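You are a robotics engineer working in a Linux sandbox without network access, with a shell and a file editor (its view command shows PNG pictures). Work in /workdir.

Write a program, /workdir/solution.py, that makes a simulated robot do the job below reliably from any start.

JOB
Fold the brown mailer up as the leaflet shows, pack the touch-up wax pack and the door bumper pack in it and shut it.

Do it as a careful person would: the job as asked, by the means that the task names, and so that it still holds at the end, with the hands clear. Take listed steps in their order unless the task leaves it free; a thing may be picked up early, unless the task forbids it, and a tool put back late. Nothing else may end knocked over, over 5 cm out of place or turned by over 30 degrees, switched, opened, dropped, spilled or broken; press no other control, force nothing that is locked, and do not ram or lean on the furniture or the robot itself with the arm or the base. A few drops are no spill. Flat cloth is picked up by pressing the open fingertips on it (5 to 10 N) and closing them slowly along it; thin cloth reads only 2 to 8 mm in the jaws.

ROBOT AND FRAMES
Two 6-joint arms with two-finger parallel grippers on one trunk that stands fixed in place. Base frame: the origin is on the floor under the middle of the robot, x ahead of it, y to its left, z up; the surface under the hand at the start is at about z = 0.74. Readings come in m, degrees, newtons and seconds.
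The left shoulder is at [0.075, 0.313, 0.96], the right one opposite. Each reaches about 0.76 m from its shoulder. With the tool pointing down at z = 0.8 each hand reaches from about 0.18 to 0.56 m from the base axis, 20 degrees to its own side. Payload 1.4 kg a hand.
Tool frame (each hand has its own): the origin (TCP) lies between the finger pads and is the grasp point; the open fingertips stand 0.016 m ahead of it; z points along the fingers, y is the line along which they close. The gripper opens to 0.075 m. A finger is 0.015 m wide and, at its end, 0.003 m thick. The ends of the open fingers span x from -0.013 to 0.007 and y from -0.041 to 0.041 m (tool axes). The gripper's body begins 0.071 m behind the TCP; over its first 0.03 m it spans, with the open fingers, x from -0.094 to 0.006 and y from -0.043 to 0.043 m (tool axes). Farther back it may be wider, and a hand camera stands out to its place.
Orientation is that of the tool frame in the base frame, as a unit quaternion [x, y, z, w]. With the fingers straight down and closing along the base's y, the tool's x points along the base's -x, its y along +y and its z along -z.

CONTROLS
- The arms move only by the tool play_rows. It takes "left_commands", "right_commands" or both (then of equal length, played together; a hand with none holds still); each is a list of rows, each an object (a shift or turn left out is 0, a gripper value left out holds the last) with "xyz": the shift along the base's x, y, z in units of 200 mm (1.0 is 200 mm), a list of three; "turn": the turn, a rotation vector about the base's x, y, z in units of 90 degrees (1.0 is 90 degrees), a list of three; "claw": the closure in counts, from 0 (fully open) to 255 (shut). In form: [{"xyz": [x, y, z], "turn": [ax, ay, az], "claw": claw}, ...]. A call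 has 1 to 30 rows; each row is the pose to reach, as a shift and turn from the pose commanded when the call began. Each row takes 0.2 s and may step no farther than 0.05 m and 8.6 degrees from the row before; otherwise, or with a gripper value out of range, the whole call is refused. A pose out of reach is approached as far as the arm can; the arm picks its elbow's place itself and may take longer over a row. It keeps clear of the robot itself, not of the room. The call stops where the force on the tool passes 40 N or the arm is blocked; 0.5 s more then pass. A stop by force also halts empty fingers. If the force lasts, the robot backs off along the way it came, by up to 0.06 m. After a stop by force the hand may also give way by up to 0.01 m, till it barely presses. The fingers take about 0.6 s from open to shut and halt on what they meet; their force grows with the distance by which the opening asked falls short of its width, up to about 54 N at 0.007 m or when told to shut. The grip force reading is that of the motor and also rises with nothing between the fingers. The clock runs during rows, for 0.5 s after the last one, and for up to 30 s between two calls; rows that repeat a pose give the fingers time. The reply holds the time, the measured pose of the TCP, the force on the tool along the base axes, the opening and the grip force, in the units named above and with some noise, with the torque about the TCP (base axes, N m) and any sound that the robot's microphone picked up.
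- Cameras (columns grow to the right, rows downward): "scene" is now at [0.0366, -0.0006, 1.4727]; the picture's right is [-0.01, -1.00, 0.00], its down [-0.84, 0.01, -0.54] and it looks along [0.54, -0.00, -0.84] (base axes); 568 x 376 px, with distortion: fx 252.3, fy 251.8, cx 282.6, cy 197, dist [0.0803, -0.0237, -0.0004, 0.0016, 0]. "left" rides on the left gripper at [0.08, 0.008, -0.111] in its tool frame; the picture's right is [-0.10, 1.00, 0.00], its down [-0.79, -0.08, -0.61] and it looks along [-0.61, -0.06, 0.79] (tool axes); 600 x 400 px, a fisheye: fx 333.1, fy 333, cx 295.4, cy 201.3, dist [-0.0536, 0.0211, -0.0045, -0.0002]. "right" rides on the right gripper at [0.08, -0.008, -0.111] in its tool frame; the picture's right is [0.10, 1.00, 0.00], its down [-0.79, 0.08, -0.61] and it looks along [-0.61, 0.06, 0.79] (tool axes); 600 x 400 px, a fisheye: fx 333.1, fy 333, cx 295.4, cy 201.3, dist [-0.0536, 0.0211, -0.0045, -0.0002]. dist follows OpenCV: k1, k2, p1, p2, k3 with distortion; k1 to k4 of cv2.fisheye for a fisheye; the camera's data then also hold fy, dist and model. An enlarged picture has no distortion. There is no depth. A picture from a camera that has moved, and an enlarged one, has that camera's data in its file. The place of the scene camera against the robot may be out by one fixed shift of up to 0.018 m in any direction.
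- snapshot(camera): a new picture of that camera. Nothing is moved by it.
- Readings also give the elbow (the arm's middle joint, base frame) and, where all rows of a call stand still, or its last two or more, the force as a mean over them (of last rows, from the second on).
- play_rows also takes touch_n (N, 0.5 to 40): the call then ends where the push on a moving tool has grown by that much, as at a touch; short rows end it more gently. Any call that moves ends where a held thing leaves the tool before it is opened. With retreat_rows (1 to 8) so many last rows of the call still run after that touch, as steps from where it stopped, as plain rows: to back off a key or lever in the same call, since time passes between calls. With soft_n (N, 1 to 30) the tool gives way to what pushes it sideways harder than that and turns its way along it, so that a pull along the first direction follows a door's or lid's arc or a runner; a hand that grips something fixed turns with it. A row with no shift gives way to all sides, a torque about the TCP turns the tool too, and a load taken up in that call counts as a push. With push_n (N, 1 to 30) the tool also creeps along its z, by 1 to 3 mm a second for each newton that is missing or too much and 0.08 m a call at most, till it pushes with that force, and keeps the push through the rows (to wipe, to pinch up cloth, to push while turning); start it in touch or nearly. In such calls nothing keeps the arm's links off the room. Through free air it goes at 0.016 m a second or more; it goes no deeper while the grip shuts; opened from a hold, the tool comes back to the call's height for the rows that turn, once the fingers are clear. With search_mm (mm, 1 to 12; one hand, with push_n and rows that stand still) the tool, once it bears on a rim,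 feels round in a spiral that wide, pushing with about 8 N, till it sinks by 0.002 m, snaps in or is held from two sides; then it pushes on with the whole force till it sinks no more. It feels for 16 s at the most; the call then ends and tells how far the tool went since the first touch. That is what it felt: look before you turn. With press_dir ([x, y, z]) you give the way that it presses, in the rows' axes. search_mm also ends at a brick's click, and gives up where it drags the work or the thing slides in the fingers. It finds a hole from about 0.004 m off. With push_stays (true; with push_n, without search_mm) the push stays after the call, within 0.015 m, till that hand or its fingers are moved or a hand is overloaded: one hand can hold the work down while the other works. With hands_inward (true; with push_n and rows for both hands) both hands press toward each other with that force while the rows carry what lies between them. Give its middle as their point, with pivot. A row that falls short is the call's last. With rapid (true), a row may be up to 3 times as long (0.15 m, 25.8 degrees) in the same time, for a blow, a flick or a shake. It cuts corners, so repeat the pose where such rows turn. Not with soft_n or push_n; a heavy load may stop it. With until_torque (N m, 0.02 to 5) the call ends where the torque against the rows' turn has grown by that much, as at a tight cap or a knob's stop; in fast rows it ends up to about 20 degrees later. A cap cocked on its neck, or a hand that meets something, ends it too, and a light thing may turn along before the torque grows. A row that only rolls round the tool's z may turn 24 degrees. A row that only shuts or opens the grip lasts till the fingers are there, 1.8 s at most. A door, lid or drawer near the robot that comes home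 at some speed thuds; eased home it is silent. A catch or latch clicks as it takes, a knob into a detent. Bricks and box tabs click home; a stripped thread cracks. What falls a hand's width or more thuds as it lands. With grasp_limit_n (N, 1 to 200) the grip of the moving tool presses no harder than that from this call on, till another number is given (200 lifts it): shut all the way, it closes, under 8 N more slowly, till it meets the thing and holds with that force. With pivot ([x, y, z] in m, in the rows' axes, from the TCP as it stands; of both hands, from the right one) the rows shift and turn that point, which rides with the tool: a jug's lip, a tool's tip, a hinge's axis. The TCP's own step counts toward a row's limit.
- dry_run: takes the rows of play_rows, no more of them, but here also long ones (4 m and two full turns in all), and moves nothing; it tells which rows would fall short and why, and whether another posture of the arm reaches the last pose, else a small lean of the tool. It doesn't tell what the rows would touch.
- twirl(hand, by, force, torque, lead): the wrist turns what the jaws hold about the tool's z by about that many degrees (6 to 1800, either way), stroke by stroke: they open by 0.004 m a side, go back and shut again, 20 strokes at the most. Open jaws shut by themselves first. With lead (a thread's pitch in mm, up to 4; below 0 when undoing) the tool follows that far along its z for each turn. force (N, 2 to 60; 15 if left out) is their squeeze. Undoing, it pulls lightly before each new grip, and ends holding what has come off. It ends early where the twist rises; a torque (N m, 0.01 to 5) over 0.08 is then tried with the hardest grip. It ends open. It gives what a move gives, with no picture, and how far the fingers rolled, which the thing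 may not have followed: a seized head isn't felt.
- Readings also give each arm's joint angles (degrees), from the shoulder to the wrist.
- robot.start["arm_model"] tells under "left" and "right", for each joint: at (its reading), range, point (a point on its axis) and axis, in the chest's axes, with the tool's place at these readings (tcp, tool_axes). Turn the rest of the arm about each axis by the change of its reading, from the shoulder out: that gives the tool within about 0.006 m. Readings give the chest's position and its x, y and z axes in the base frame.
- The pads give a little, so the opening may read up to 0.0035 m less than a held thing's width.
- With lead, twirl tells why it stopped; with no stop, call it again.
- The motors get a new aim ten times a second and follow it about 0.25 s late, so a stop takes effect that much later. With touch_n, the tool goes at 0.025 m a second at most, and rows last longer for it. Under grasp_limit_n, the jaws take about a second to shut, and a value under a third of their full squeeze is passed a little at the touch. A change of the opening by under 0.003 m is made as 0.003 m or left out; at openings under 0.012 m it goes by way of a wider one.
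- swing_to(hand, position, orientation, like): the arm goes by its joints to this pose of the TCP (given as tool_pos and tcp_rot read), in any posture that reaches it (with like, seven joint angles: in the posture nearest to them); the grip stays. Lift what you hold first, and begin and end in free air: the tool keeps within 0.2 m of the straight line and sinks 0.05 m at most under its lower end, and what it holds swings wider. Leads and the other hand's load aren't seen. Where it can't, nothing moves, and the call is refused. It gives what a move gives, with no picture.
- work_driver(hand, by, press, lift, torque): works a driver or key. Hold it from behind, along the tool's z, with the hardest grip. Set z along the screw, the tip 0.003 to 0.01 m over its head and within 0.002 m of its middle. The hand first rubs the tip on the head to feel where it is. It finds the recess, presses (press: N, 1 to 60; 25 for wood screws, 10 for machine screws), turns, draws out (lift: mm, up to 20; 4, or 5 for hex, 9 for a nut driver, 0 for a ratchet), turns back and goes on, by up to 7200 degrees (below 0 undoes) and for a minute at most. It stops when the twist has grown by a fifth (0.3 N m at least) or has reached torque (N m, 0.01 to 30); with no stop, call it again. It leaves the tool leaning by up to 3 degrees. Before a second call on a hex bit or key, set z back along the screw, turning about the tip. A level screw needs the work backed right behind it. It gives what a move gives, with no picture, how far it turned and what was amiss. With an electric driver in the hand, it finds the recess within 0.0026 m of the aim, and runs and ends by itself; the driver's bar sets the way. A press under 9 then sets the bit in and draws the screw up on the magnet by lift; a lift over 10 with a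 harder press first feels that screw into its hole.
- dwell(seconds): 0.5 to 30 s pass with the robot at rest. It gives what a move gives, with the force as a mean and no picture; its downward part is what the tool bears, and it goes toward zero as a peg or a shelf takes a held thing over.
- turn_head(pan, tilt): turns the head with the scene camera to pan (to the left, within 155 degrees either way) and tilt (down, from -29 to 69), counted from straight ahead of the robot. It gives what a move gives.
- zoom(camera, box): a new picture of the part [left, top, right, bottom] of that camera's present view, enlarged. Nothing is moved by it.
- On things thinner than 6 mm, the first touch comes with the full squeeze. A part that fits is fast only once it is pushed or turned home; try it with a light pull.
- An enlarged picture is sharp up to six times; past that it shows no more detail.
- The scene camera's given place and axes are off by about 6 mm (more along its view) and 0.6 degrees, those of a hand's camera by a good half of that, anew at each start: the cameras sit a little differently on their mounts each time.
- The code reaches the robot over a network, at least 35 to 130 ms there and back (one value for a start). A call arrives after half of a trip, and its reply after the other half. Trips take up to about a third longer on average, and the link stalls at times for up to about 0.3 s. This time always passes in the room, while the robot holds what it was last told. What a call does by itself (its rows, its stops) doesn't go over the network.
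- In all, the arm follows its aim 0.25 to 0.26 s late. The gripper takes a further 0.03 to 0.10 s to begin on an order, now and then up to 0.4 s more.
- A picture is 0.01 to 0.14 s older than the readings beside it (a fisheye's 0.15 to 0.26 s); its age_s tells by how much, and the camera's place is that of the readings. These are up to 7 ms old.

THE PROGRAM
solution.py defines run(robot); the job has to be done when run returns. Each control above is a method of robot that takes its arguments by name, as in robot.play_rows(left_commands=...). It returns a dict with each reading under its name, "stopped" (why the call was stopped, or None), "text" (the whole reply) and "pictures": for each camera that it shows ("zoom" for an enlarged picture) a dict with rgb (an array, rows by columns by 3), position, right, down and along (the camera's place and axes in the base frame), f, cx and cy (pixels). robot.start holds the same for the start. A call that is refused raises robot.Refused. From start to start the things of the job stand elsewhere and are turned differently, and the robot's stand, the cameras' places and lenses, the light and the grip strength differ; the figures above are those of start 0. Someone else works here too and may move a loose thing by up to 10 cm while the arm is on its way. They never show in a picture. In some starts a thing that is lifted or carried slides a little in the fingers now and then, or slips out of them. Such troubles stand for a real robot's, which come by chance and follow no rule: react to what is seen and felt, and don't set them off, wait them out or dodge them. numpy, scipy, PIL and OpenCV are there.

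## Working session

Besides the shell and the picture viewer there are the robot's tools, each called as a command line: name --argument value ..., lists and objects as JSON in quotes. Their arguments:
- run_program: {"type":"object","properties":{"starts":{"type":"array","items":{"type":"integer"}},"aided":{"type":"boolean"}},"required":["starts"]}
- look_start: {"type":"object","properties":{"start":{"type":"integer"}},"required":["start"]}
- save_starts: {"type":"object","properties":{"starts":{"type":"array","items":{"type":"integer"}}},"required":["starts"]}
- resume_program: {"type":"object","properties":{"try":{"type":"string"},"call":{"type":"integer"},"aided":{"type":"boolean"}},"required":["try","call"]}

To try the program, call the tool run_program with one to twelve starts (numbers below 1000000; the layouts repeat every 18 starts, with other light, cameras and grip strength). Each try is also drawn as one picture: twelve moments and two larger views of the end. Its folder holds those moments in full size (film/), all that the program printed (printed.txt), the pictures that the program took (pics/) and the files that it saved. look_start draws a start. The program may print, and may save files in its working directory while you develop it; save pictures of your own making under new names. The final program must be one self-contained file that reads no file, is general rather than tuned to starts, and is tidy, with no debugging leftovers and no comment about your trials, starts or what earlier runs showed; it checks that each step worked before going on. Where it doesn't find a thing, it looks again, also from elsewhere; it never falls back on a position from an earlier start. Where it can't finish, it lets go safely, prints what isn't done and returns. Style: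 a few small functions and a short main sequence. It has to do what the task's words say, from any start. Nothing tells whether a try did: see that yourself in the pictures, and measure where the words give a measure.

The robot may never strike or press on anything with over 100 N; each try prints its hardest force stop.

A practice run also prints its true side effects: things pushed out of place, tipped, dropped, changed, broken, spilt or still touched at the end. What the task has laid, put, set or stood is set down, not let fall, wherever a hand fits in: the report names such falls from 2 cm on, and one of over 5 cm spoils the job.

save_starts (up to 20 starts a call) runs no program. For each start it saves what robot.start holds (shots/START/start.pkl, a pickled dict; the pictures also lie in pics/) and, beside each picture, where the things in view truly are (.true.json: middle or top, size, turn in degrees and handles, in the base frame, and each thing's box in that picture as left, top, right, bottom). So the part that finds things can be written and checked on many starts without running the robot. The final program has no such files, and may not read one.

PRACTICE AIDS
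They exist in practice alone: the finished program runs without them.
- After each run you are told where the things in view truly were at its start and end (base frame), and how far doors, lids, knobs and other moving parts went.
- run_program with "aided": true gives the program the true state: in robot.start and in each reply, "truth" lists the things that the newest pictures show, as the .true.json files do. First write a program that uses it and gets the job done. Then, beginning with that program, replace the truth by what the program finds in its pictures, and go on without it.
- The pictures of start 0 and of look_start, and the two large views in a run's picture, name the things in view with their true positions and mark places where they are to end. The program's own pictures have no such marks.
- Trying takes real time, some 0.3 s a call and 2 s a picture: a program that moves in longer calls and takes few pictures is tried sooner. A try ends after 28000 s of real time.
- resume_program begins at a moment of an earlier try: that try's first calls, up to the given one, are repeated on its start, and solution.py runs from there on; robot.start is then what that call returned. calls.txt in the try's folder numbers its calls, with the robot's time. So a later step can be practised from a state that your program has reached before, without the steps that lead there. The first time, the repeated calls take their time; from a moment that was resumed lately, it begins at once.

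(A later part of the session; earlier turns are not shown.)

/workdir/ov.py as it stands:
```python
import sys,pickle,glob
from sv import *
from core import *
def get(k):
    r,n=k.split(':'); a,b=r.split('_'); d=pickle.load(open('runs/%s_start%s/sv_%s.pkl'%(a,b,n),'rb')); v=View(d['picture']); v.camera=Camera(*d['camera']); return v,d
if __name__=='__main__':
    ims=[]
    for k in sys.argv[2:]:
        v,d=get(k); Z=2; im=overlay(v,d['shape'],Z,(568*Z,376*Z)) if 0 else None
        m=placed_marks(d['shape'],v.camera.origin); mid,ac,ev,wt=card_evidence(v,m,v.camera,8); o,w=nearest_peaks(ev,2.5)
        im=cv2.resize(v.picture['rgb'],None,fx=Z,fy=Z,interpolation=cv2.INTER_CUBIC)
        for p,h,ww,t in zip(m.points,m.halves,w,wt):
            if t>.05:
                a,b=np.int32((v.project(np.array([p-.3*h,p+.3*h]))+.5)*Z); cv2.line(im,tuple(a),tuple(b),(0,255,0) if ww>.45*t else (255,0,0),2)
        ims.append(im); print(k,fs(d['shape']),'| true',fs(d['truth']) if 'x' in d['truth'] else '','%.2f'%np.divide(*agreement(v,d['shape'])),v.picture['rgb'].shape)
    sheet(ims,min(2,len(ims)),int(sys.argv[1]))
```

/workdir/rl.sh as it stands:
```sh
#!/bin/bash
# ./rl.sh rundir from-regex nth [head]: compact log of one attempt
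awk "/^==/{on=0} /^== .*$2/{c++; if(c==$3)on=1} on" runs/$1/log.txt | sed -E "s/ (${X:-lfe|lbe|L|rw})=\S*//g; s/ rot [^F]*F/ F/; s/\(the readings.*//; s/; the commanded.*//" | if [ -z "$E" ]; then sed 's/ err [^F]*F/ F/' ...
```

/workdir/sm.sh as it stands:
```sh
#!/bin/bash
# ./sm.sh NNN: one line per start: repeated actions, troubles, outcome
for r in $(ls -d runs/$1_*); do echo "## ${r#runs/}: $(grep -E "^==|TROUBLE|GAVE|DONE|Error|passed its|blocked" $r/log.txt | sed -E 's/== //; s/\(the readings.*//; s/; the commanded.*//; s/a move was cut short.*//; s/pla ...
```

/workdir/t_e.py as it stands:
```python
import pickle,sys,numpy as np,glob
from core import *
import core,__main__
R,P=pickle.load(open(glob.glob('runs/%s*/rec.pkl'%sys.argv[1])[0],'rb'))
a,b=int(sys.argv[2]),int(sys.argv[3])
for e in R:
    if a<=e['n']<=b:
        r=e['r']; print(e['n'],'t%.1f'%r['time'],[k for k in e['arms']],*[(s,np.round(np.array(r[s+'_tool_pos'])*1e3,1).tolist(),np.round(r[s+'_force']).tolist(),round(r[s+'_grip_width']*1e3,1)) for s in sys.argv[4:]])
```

```bash
cd /workdir; E=1 V=TROUBLE ./rl.sh 100_start14 bend_front 1; E=1 V=TROUBLE ./rl.sh 100_start10 bend_front 1;  E=1 V=TROUBLE ./rl.sh 100_start10 bend_front 2 1,8;  E=1 V=TROUBLE ./rl.sh 100_start12 bend_front 1; grep -E "^15[3-7]" runs/100_start14/calls.txt | tr '\n' ';'; python3 t_e.py 100_start14 152 158 right; grep -h trust runs/100_start1[024]/log.txt | cut -c1-200
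```

```text
== 151_bend_front_wall
156 play_rows stopped in row 10 (right hand): the force on the tool passed its limit at 40 N 
160 SV 412 -3 -3 d(+0 +0 -0.3) F=18. B=79. rbe=0. ag 0.25


== 152_bend_front_wall
157 play_rows stopped in row 10 (right hand): the force on the tool passed its limit at 40 N 
161 SV 410 -1 -3 d(+0 -0 -0.3) F=16. B=77. rbe=0. ag 0.21


== 161_bend_front_wall
167 f2.5 r tip -92.3 32.2 31.7 err -1.4 2.5 0.3 F -3 -1 -4 w 26.2
168 f3.8 r tip -87.2 31.7 39.4 err -3.8 2.1 -1.0 F -5 -1 -5 w 26.4
169 f5.0 r tip -78.2 31.3 47.7 err -3.8 1.6 -0.1 F -5 -1 -3 w 26.4
170 f3.5 r tip -58.6 25.4 57.4 err 5.3 5.4 7.6 F -5 -1 -6 w 26.4
171 f4.3 r tip -57.8 25.2 56.0 err -2.5 5.2 3.6 F -6 -2 2 w 26.4
172 f5.5 r tip -49.7 24.8 55.7 err -3.3 4.8 2.3 F -10 -6 4 w 26.4


== 129_bend_front_wall
135 f1.1 r tip -87.2 31.0 35.2 err 3.7 1.4 3.8 F -2 1 -1 w 26.2
136 f2.2 r tip -85.8 30.2 38.7 err -2.3 0.6 -1.7 F -2 1 -5 w 26.2
137 f4.1 r tip -79.4 29.7 44.5 err -5.1 0.1 -3.3 F -4 -2 -4 w 26.2
138 f4.0 r tip -73.3 29.4 50.2 err 1.1 -0.2 2.4 F -5 -1 -4 w 26.2
139 f3.6 r tip -62.2 24.4 54.0 err 1.6 4.4 4.2 F -4 1 -6 w 26.2
140 f5.0 r tip -59.6 24.1 53.5 err -4.3 4.1 1.1 F -7 -2 1 w 26.2
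141 f6.0 r tip -48.8 16.9 49.4 err -2.4 -3.1 -4.0 F -8 -2 1 w 26.2
142 f6.5 r tip -37.8 17.2 51.1 err -0.4 -2.8 -1.5 F -9 -2 2 w 26.2
143 f6.4 r tip -27.0 17.9 49.9 err 1.7 -2.1 -0.3 F -9 -3 1 w 26.2
144 f6.2 r tip -17.6 18.5 45.8 err 3.0 -1.5 -0.3 F -7 -1 3 w 26.2
145 f5.8 r tip -10.4 19.4 39.7 err 3.0 -0.6 -1.0 F -7 -1 4 w 26.2
146 f7.2 r tip -9.0 19.7 37.4 err -1.7 -0.3 3.5 F -9 -5 8 w 26.2
152 SV 421 -7 2 d(+1 -0 -0.2) F=81. B=78. rfe=0. rbe=0. ag 0.20

153 327.1 s play_rows;154 330.5 s play_rows;155 335.1 s play_rows;156 337.8 s play_rows;157 340.8 s play_rows;152 t325.1 ['left'] ('right', [276.4, -417.0, 967.7], [1.0, 0.0, -1.0], 0.0)
153 t327.1 ['left'] ('right', [276.4, -417.1, 967.8], [2.0, 0.0, -1.0], 0.0)
154 t330.5 ['left'] ('right', [276.4, -417.2, 968.0], [2.0, -0.0, -2.0], 0.0)
155 t335.1 ['right'] ('right', [292.8, 34.6, 841.5], [-2.0, -5.0, 1.0], 25.9)
156 t337.8 ['right'] ('right', [294.6, 34.8, 764.5], [-0.0, 2.0, -0.0], 25.9)
157 t340.8 ['right'] ('right', [254.8, -18.9, 826.6], [3.0, 3.0, -3.0], 30.1)
158 t343.8 ['left'] ('right', [254.7, -19.0, 826.5], [2.0, 2.0, -2.0], 30.1)
trust 0.3 0.3 0.6 0.7 0.7 0.8 0.8 0.8 moved 0.1 0.2 -0.0 offs -0.2 -2.2 1.1 -1.2 -2.0 -1.6 | -1.5 -1.8 0.9 1.1 -1.7 4.2
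trust 0.6 0.6 0.8 0.9 0.9 0.9 0.9 0.9 moved 0.0 -0.1 -0.0 offs 1.2 -2.7 1.4 -3.0 1.4 2.4 | -0.9 -2.0 0.9 -0.3 0.3 3.3
trust 0.3 0.7 0.8 0.9 0.9 0.9 0.9 0.9 moved -0.0 0.0 -0.0 offs 0.6 -2.4 1.1 -2.2 -1.1 0.9 | -0.2 -2.3 1.2 -0.9 0.8 -3.4
```

```bash
cd /workdir; grep -E "SV|^==" runs/100_start10/log.txt | tail -16 | cut -c1-140; E=1 V=TROUBLE ./rl.sh 100_start10 fold_ears_l 1 | cut -c1-75; python3 ov.py 700 100_10:248 100_10:274
```

```text
== 152_bend_front_wall
161 SV 410 -1 -3 d(+0 -0 -0.3) F=16. B=77. lfe=0. lbe=0. rbe=0. L=-2. rw=12. ag 0.21
== 161_bend_front_wall
184 SV 415 -6 -0 d(+1 +0 +0.0) F=82. B=76. lfe=0. rfe=0. lbe=0. rbe=0. L=-2. rw=12. ag 0.16
== 184_fold_ears_r
216 SV 416 -6 -0 d(+1 -0 -0.7) F=77. B=73. lfe=0. rfe=86. lbe=0. rbe=84. L=-2. rw=12. ag 0.20
== 216_fold_ears_l
248 SV 423 -5 -4 d(+0 -1 -0.4) F=76. B=62. lfe=104/98 rfe=86. lbe=55. rbe=84. L=-3/0 rw=13/9 ag 0.18
== 248_carry_box
255 SV 410 -2 -3 d(+0 -0 -0.8) F=82. B=65. lfe=104/97 rfe=86. lbe=56. rbe=84. L=-2. rw=13/9 ag 0.17
== 255_fold_ears_l
274 SV 410 -2 -4 d(+1 +0 -0.1) F=83. B=65. lfe=66/97 rfe=86. lbe=85. rbe=83. L=-2. rw=13/9 ag 0.16
== 274_fold_ears_l
293 SV 410 -1 -4 d(+1 -0 -0.3) F=80. B=65. lfe=66/98 rfe=85. lbe=85. rbe=84. L=-2. rw=13/9 ag 0.16
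== 293_fold_ears_l
312 SV 409 -1 -4 d(+1 +0 -0.7) F=79. B=65. lfe=66/98 rfe=86. lbe=85. rbe=84. L=-2. rw=13/9 ag 0.15

== 216_fold_ears_l
221 entered l tip 70.1 136.3 4.5 err -7.3 7.4 -7.7 F -4 -0 2 w 0.0
222 f0.4 l tip 57.9 138.8 7.3 err -4.5 6.4 -9.4 F 6 0 -3 w 0.0
223 f1.4 l tip 44.9 136.1 10.7 err -2.3 6.4 -10.7 F 8 2 -0 w 0.0
224 f2.2 l tip 26.7 128.8 16.3 err -7.4 7.6 -9.1 F 4 2 -2 w 0.0
225 f1.9 l tip 9.9 110.6 20.6 err -15.1 2.3 -7.6 F 4 3 -4 w 0.0
226 f2.1 l tip 4.5 94.5 24.5 err -16.7 0.3 -4.9 F 1 3 -2 w 0.0
227 f3.0 l tip 6.4 77.5 24.8 err -15.9 -2.1 -4.2 F 1 1 -1 w 0.0
228 f3.0 l tip 19.4 63.0 27.5 err -8.7 -3.3 0.3 F -1 1 2 w 0.0
229 f3.0 l tip 31.6 58.6 22.4 err -4.1 1.0 -2.5 F -1 1 2 w 0.0
234 entered l tip -79.6 135.2 6.1 err -3.4 6.3 -5.6 F -1 5 8 w 0.0
235 f0.9 l tip -60.3 137.3 9.5 err 0.6 4.9 -5.7 F -0 -1 0 w 0.0
236 f2.2 l tip -46.5 134.7 12.3 err -1.2 5.0 -6.5 F -0 1 0 w 0.0
237 f2.9 l tip -31.2 124.3 17.3 err 0.8 3.0 -4.5 F -5 2 1 w 0.0
238 f3.0 l tip -26.6 109.1 19.1 err -3.9 0.7 -4.8 F -4 2 -1 w 0.0
239 f3.0 l tip -24.0 97.0 19.9 err -5.1 2.8 -4.8 F -3 2 1 w 0.0
240 f2.1 l tip -25.7 77.3 21.4 err -5.7 -2.3 -3.2 F -1 2 2 w 0.0
241 f0.8 l tip -34.3 66.7 18.0 err -8.4 0.4 -5.2 F 5 1 -0 w 0.0
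242 f0.9 l tip -36.2 63.0 14.3 err -2.5 5.3 -7.1 F 4 1 -1 w 0.0
248 SV 423 -5 -4 d(+0 -1 -0.4) F=76. B=62. rfe=86. rbe=84. ag 0.18

100_10:248 423.2 -4.7 -3.9 F=76 B=62 lfe=104 rfe=86 lbe=55 rbe=84 L=-3 rw=13 | true 428.0 -2.0 -3.0 F=76 B=61 lfe=98 rfe=87 lbe=56 rbe=84 rw=9 0.18 (377, 568, 3)
100_10:274 409.8 -1.6 -3.5 F=83 B=65 lfe=66 rfe=86 lbe=85 rbe=83 L=-2 rw=13 | true 414.0 0.0 -3.0 F=83 B=64 lfe=97 rfe=87 lbe=83 rbe=84 rw=9 0.16 (377, 568, 3)
```

View /workdir/tmp/a.png

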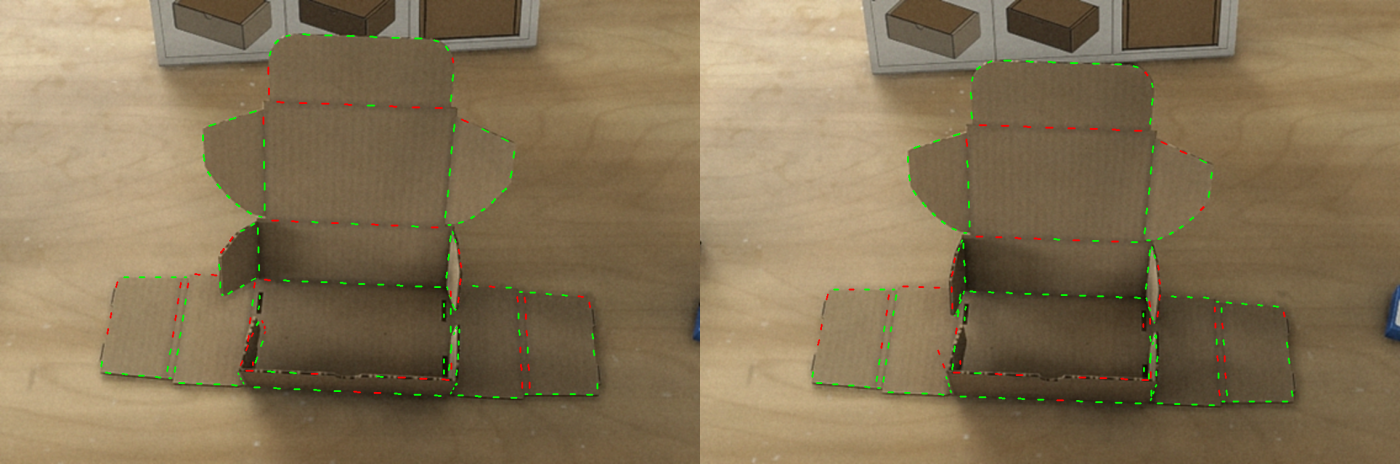

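```bash
cd /workdir; wc -l src/*.py; cat src/a_model.py src/c_arm.py
```

```text
  159 src/a_model.py
  153 src/b_sight.py
  189 src/c_arm.py
  258 src/d_calib.py
   68 src/dev.py
  159 src/e_steps.py
  187 src/f_fold.py
  157 src/g_pack.py
   86 src/h_shut.py
  134 src/i_main.py
 1550 total
"""Folds a flat mailer into a box, packs it and shuts it.

Lengths are in mm, angles in degrees and forces in N. The mailer's own frame has its origin on the table under
the middle of the box floor, u toward the lid, v to the left and h upward.
"""
import re
from collections import namedtuple
from contextlib import suppress

import cv2
import numpy as np
from scipy.ndimage import gaussian_filter1d, maximum_filter1d
from scipy.spatial.transform import Rotation

TABLE = 740.0
CARD = 2.8
SIDES = {"left": 1, "right": -1}
UP = np.array([0, 0, 1.0])


class Trouble(Exception):
    """A step could not be done."""


def unit(vectors):
    vectors = np.asarray(vectors, float)
    return vectors / (np.linalg.norm(vectors, axis=-1, keepdims=True) + 1e-12)


def spin(*vector):
    """The rotation matrix of a rotation vector."""
    return cv2.Rodrigues(np.radians(np.array(vector, float)))[0]


def turn_between(before, after):
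    return Rotation.from_matrix(after @ before.T).as_rotvec(degrees=True)


def sin(angle):
    return np.sin(np.radians(angle))


def cos(angle):
    return np.cos(np.radians(angle))


# ---------------------------------------------------------------- the mailer's shape

Panel = namedtuple("Panel", "parent hinge outward outline")
Marks = namedtuple("Marks", "points halves normals kinds")
EDGE, CREASE, SLOT, FLUTES, FOLD, HIDDEN = range(6)


def blank_panels():
    """The panels of the flat blank, each creased onto its parent."""
    def strip(near, far, half):
        return [(near, -half), (far, -half), (far, half), (near, half)]

    def panel(parent, hinge, outward, outline):
        return Panel(parent, np.array([*hinge, 0.0]), np.array([*outward, 0.0]), np.array(outline, float))

    tuck = [(228.6, 77.3), (263.2, 77.3), (274.2, 74.4), (282.3, 66.3), (285.2, 55.3)]
    ear = np.array([(59.7, 90.2), (59.7, 138.3), (63.7, 142.3), (101.3, 142.3), (115.8, 117.8), (117.3, 90.2)])
    wing = [(122, 82.3), (123.3, 90.8), (129, 102.6), (144.9, 119.5), (167.5, 135.7), (203.5, 135.7), (222, 82.3)]
    panels = {
        "floor": panel(None, (0, 0), (1, 0), strip(-56.6, 56.6, 93.2)),
        "front wall": panel("floor", (-56.6, 0), (-1, 0), strip(-119, -56.6, 90.2)),
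        "back wall": panel("floor", (56.6, 0), (1, 0), strip(56.6, 119.3, 90.2)),
        "lid": panel("back wall", (119.3, 0), (1, 0), strip(119.3, 228.6, 82.3)),
        "tuck flap": panel("lid", (228.6, 0), (1, 0), tuck + [(u, -v) for u, v in tuck[::-1]]),
    }
    for side, sign in SIDES.items():
        for name, parent, outline in (
                ("front ear", "front wall", ear * (-1, 1)),
                ("back ear", "back wall", ear),
                ("lid wing", "lid", wing),
                ("outer wall", "floor", [(-57.8, 93.2), (-57.8, 156.4), (57.8, 156.4), (57.8, 93.2)]),
                ("wall top", f"{side} outer wall", [(-53.8, 156.4), (-53.5, 163.2), (53.5, 163.2), (53.8, 156.4)]),
                ("inner wall", f"{side} wall top", [(-53.5, 163.2), (-50.8, 223.8), (50.8, 223.8), (53.5, 163.2)])):
            outline = np.array(outline) * (1, sign)
            panels[f"{side} {name}"] = panel(parent, (0, outline[0, 1]), (0, sign), outline)
    return panels


PANELS = blank_panels()


def crease_at(name, point):
    """The panel whose crease runs through this point of a panel's outline, if any."""
    for other, (parent, hinge, outward, outline) in PANELS.items():
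        if parent and name in (other, parent) and abs((point - hinge[:2]) @ outward[:2]) < 0.1:
            ends = outline[abs((outline - hinge[:2]) @ outward[:2]) < 0.1] @ outward[[1, 0]]
            if ends.min() <= point @ outward[[1, 0]] <= ends.max():
                return other
    return None


def blank_marks():
    """Short straight pieces of the cut edges, creases and slots, and the panel that each lies on."""
    lines = [("floor", np.array((18, 86.7)) * (u, v), np.array((41, 86.7)) * (u, v), SLOT)
             for u in (1, -1) for v in (1, -1)]
    for name, panel in PANELS.items():
        lines += [(name, a, b, EDGE) for a, b in zip(panel.outline, np.roll(panel.outline, -1, 0))]
    rows = []
    for name, a, b, kind in lines:
        length = np.linalg.norm(b - a)
        count = int(np.ceil(length / 20))
        normal = unit(b - a)[::-1] * (1, -1)
        normal *= np.sign(normal @ (a - PANELS[name].outline.mean(0)))
        for point in a + np.outer(np.arange(count) + 0.5, b - a) / count:
            crease = crease_at(name, point)
            tab = abs(point[1]) > 223 and 12 < abs(point[0]) < 38
            notch = point[0] < -118 and abs(point[1]) < 14
            if crease in (None, name) and not tab and not notch and length > 4:
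                rows.append(([*PANELS].index(name), [*point, 0], [*(b - a) / count / 2, 0], [*normal, 0], CREASE if crease else kind))
    owners, *columns = map(np.array, zip(*rows))
    return owners, Marks(*columns)


OWNERS, MARKS = blank_marks()


def panel_frames(shape):
    """Axes and origin of each panel for a shape: the mailer's x, y and yaw and the angles of its creases."""
    frames = {"floor": (spin(0, 0, shape["yaw"]), np.array([shape["x"], shape["y"], TABLE + CARD / 2]))}
    for name, (parent, hinge, outward, _) in PANELS.items():
        if parent:
            axes, origin = frames[parent]
            folded = axes @ spin(*np.array([outward[1], -outward[0], 0]) * shape[name])
            frames[name] = folded, origin + (axes - folded) @ hinge
    return frames


def hidden_points(frames, points, eye):
    """Which of the points lie behind a panel, seen from the eye."""
    hidden = np.zeros(len(points), bool)
    for name, (axes, origin) in frames.items():
        local, seer, corners = (points - origin) @ axes, (eye - origin) @ axes, PANELS[name].outline
        crossing = local + (seer - local) * local[:, 2:] / (local[:, 2:] - seer[2])
        sides, rays = np.roll(corners, -1, 0) - corners, crossing[:, None, :2] - corners
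        turns = sides[:, 0] * rays[..., 1] - sides[:, 1] * rays[..., 0]
        hidden |= (local[:, 2] * np.sign(seer[2]) < -CARD) & ((turns > 0).all(1) | (turns < 0).all(1))
    return hidden


def placed_marks(shape, eye, kinds=None):
    """The marks in the base frame, and what kind of line each one is for the eye, unless that is given."""
    frames = panel_frames(shape)
    axes, origins = (np.array(column)[OWNERS] for column in zip(*frames.values()))
    points, halves, normals = (np.einsum("nij,nj->ni", axes, column) for column in MARKS[:3])
    points, faces = points + origins, axes[:, :, 2]
    if kinds is None:
        inside = {name: (eye - origin) @ turn[:, 2] > 0 for name, (turn, origin) in frames.items()}
        folds = np.array([CREASE if shape[name] < 25 or inside[name] and inside[panel.parent] else FOLD
                          for name, panel in PANELS.items()])
        head_on = (MARKS.kinds == EDGE) & ((unit(eye - points) * normals).sum(1) > 0.65)
        kinds = np.select([hidden_points(frames, points, eye), MARKS.kinds == CREASE, head_on], [HIDDEN, folds[OWNERS], FLUTES], MARKS.kinds)
    facing = np.select([kinds == FLUTES, kinds == FOLD], [0, -1], np.sign(((eye - points) * faces).sum(1)))
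    return Marks(points + (faces * facing[:, None] + 0.7 * normals * (kinds == FOLD)[:, None]) * CARD / 2, halves, normals, kinds)


# ---------------------------------------------------------------- arms

Goal = namedtuple("Goal", "tip axes force jaws lever", defaults=(np.zeros(3), None, 0))
JOINTS = [0, 1, 3, 4, 5, 6]
TIP = 16.0
PALM = 87.0
OPEN = 75.0
DOWN = spin(0, 180, 0)
STIFFNESS = np.radians([80, 80, 80, 10, 10, 10])
FRICTION = np.array([0.27, 0.65, 0.53, 0.42, 0.42, 0.38])
MOST_GIVE = 17.5
FLEX = np.array([0.12, 0.12, 0.15, 0.3, 0.5, 0.5])


class Arm:
    """An arm's joints: what they read, how far that is off, and what to command so that the fingertips arrive."""

    def __init__(self, side, start):
        model, chest = start["arm_model"][side], np.array(start["chest axes"]).T
        self.side, self.sign = side, SIDES[side]
        self.home, self.limits = np.array(model["at"])[JOINTS], np.array(model["range"])[JOINTS]
        self.pivots = (np.array(model["point"])[JOINTS] @ chest.T + start["chest position"]) * 1e3
        self.shafts = unit(np.array(model["axis"])[JOINTS] @ chest.T)
        self.axes = Rotation.from_matrix(chest @ np.array(model["tool_axes"]).T).as_matrix()
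        self.tip = (chest @ model["tcp"] + start["chest position"]) * 1e3 + TIP * self.axes[:, 2]
        self.offsets, self.joints, self.jaws = np.zeros(6), self.home, OPEN
        self.read(start)
        self.restart()

    def read(self, reply):
        self.read_axes = Rotation.from_quat(reply[f"{self.side}_tcp_rot"]).as_matrix()
        self.read_tip = np.array(reply[f"{self.side}_tool_pos"]) * 1e3 + TIP * self.read_axes[:, 2]
        self.joints = self.solve(self.read_tip, self.read_axes, np.array(reply[f"{self.side}_joint angles"])[JOINTS])
        self.width, self.squeeze = reply[f"{self.side}_grip_width"] * 1e3, reply[f"{self.side}_gripper_force"]

    def restart(self):
        """Takes the place where the arm stands as the one that it was sent to."""
        self.command, self.aim, self.drift = Goal(self.read_tip, self.read_axes), self.joints, np.zeros(6)
        self.goal = Goal(*self.true_pose())

    def chain(self, joints):
        """Fingertip, tool axes, and each joint's pivot and shaft."""
        turn, shift, pivots, shafts = np.eye(3), np.zeros(3), [], []
        for pivot, shaft, angle in zip(self.pivots, self.shafts, joints - self.home):
            pivots.append(turn @ pivot + shift)
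            shafts.append(turn @ shaft)
            turn = turn @ spin(*shaft * angle)
            shift = pivots[-1] - turn @ pivot
        return turn @ self.tip + shift, turn @ self.axes, np.array(pivots), np.array(shafts)

    def solve(self, tip, axes, joints):
        for _ in range(60):
            at, turned, pivots, shafts = self.chain(joints)
            miss = np.r_[tip - at, 4 * turn_between(turned, axes)]
            if np.linalg.norm(miss) < 0.02:
                break
            slopes = np.vstack([np.radians(np.cross(shafts, at - pivots)).T, 4 * shafts.T])
            step = np.linalg.solve(slopes.T @ slopes + 0.01 * np.eye(6), slopes.T @ miss)
            joints = joints + step * min(1, 15 / abs(step).max())
            joints[2] = max(joints[2], 28)
        return joints

    def reaches(self, tip, axes):
        """Whether the arm gets there with a bent elbow and no joint at its stop."""
        joints = self.solve(tip, axes, self.home)
        inside = (joints > self.limits[:, 0] + 8) & (joints < self.limits[:, 1] - 8)
        return inside.all() and joints[2] > 48 and np.linalg.norm(self.chain(joints)[0] - tip) < 1

    def torques(self, joints, force, lever=0):
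        """The joint torques (N m) that carry the arm's weight, and those that exert a force so far behind the fingertip."""
        tip, axes, pivots, shafts = self.chain(joints)
        centres = [pivots[0], *(pivots[1:4] + pivots[2:5]) / 2, pivots[5], tip + axes @ (-30, 0, -116)]
        weights = np.array([0, 9.8, 9.8, 3.9, 3.9, 7.8])
        moments = [weights[k:] @ (centres[k:] - pivots[k]) for k in range(6)]
        return ((shafts * np.cross(moments, (0, 0, 1))).sum(1) / 1e3,
                (shafts * np.cross(tip - lever * axes[:, 2] - pivots, force)).sum(1) / 1e3)

    def bend(self, joints):
        """By how much the true joint angles exceed those that are read."""
        return self.offsets - FLEX * self.torques(joints, np.zeros(3))[0]

    def true_pose(self, joints=None):
        joints = self.joints if joints is None else joints
        return self.chain(joints + self.bend(joints))[:2]

    def lead(self, goal):
        """The pose to command for a goal: ahead of it by the joints' friction and by the give under the force."""
        bend = self.bend(self.aim)
        aim = self.solve(goal.tip, goal.axes, self.aim + bend) - bend
        self.drift = np.clip(self.drift + (aim - self.aim) / 0.1, -1, 1)
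        self.aim, self.goal = aim, goal
        give = self.torques(aim, goal.force, goal.lever)[1] / STIFFNESS
        give *= MOST_GIVE / max(MOST_GIVE, np.linalg.norm(give @ self.chain(aim)[3]))
        return Goal(*self.chain(aim + self.drift * FRICTION + give)[:2], jaws=goal.jaws)

    def rows(self, commands):
        """The rows of one call that leads through the commanded poses."""
        (tip, axes, *_), self.command = self.command, commands[-1]
        rows = []
        for command in commands:
            shift = command.tip - tip - TIP * (command.axes - axes)[:, 2]
            rows.append({"xyz": (shift / 200).tolist(), "turn": (turn_between(axes, command.axes) / 90).tolist()})
            if command.jaws is not None:
                rows[-1]["claw"], self.jaws = int(round(255 * (1 - command.jaws / OPEN))), command.jaws
        return rows


def between(start, end, count):
    """Evenly spaced goals after start, up to end."""
    turn = turn_between(start.axes, end.axes)
    opening = end.jaws if start.jaws is None else start.jaws
    return [Goal(start.tip + part * (end.tip - start.tip), spin(*part * turn) @ start.axes,
                 start.force + part * (end.force - start.force),
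                 None if end.jaws is None else opening + part * (end.jaws - opening), end.lever)
            for part in np.arange(1, count + 1) / count]


def in_step(routes, pace, swing):
    """Goals along the arms' routes, as many for each, at most pace (mm) and swing (degrees) apart."""
    def rows_needed(start, end):
        way = np.linalg.norm(end.tip - start.tip) + 2 * np.linalg.norm(end.force - start.force)
        return int(np.ceil(max(1, way / pace, np.linalg.norm(turn_between(start.axes, end.axes)) / swing)))
    paths = {arm: [] for arm in routes}
    for leg in range(1, max(map(len, routes.values()))):
        ends = {arm: (route[min(leg, len(route)) - 1], route[min(leg, len(route) - 1)]) for arm, route in routes.items()}
        count = max(rows_needed(*pair) for pair in ends.values())
        for arm, pair in ends.items():
            paths[arm] += between(*pair, count)
    return paths


class Rig:
    """The robot, its two arms and what is known of the mailer."""

    def __init__(self, robot):
        self.robot = robot
        self.arms = self.left, self.right = Arm("left", robot.start), Arm("right", robot.start)
        self.shape, self.clicks = {}, 0

    def call(self, name, **arguments):
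        reply = getattr(self.robot, name)(**arguments)
        self.clicks += reply["text"].count("click")
        for arm in self.arms:
            if f"{arm.side}_tool_pos" in reply:
                arm.read(reply)
        return reply

    def move(self, routes, pace=30, **options):
        """Leads each arm through its goals; arms move together, goal by goal."""
        paths = in_step({arm: [arm.goal, *route] for arm, route in routes.items()}, pace, min(5.5, pace / 2))
        paths = {arm: [*map(arm.lead, path)] for arm, path in paths.items()}
        while any(paths.values()):
            paths = in_step({arm: [arm.command, *path] for arm, path in paths.items()}, 45, 8)
            reply = self.call("play_rows", **{f"{arm.side}_commands": arm.rows(path[:30]) for arm, path in paths.items()}, **options)
            slipped = re.search(r"row (\d+).*left the tool", reply["stopped"] or "")
            if slipped:
                paths = {arm: paths.get(arm, [])[int(slipped[1]) - 1:] or [arm.command] for arm in self.arms}
                for arm in self.arms:
                    arm.command = Goal(arm.read_tip, arm.read_axes)
            elif reply["stopped"] or "out of reach" in reply["text"]:
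                for arm in self.arms if reply["stopped"] else routes:
                    arm.restart()
                raise Trouble(f"a move was cut short ({reply['stopped'] or 'out of reach'})")
            else:
                paths = {arm: path[30:] for arm, path in paths.items()}

    def goal(self, tip, axes, force=(0, 0, 0), jaws=0):
        """A goal given in the mailer's frame."""
        yaw = spin(0, 0, self.shape["yaw"])
        return Goal(yaw @ tip + (self.shape["x"], self.shape["y"], TABLE), yaw @ axes, yaw @ force, jaws)

    def other(self, arm):
        return self.right if arm is self.left else self.left

    def place_of(self, arm):
        """Where an arm's fingertips are in the mailer's frame."""
        tip = arm.true_pose()[0]
        return (tip - (self.shape["x"], self.shape["y"], TABLE)) @ spin(0, 0, self.shape["yaw"])


def posture(arm, lean=0, pitch=0, turn=0, roll=0):
    """Tool axes: the wrist pitched toward the robot, leaned out to its own side and then swung to the front.

    The gripper's bulky side faces away from the robot; a roll of 90 turns it toward the other arm.
    """
    return (spin(0, 0, arm.sign * turn) @ spin(-arm.sign * lean, 0, 0) @ spin(0, -pitch, 0) @ DOWN
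            @ spin(0, 0, arm.sign * roll))
```

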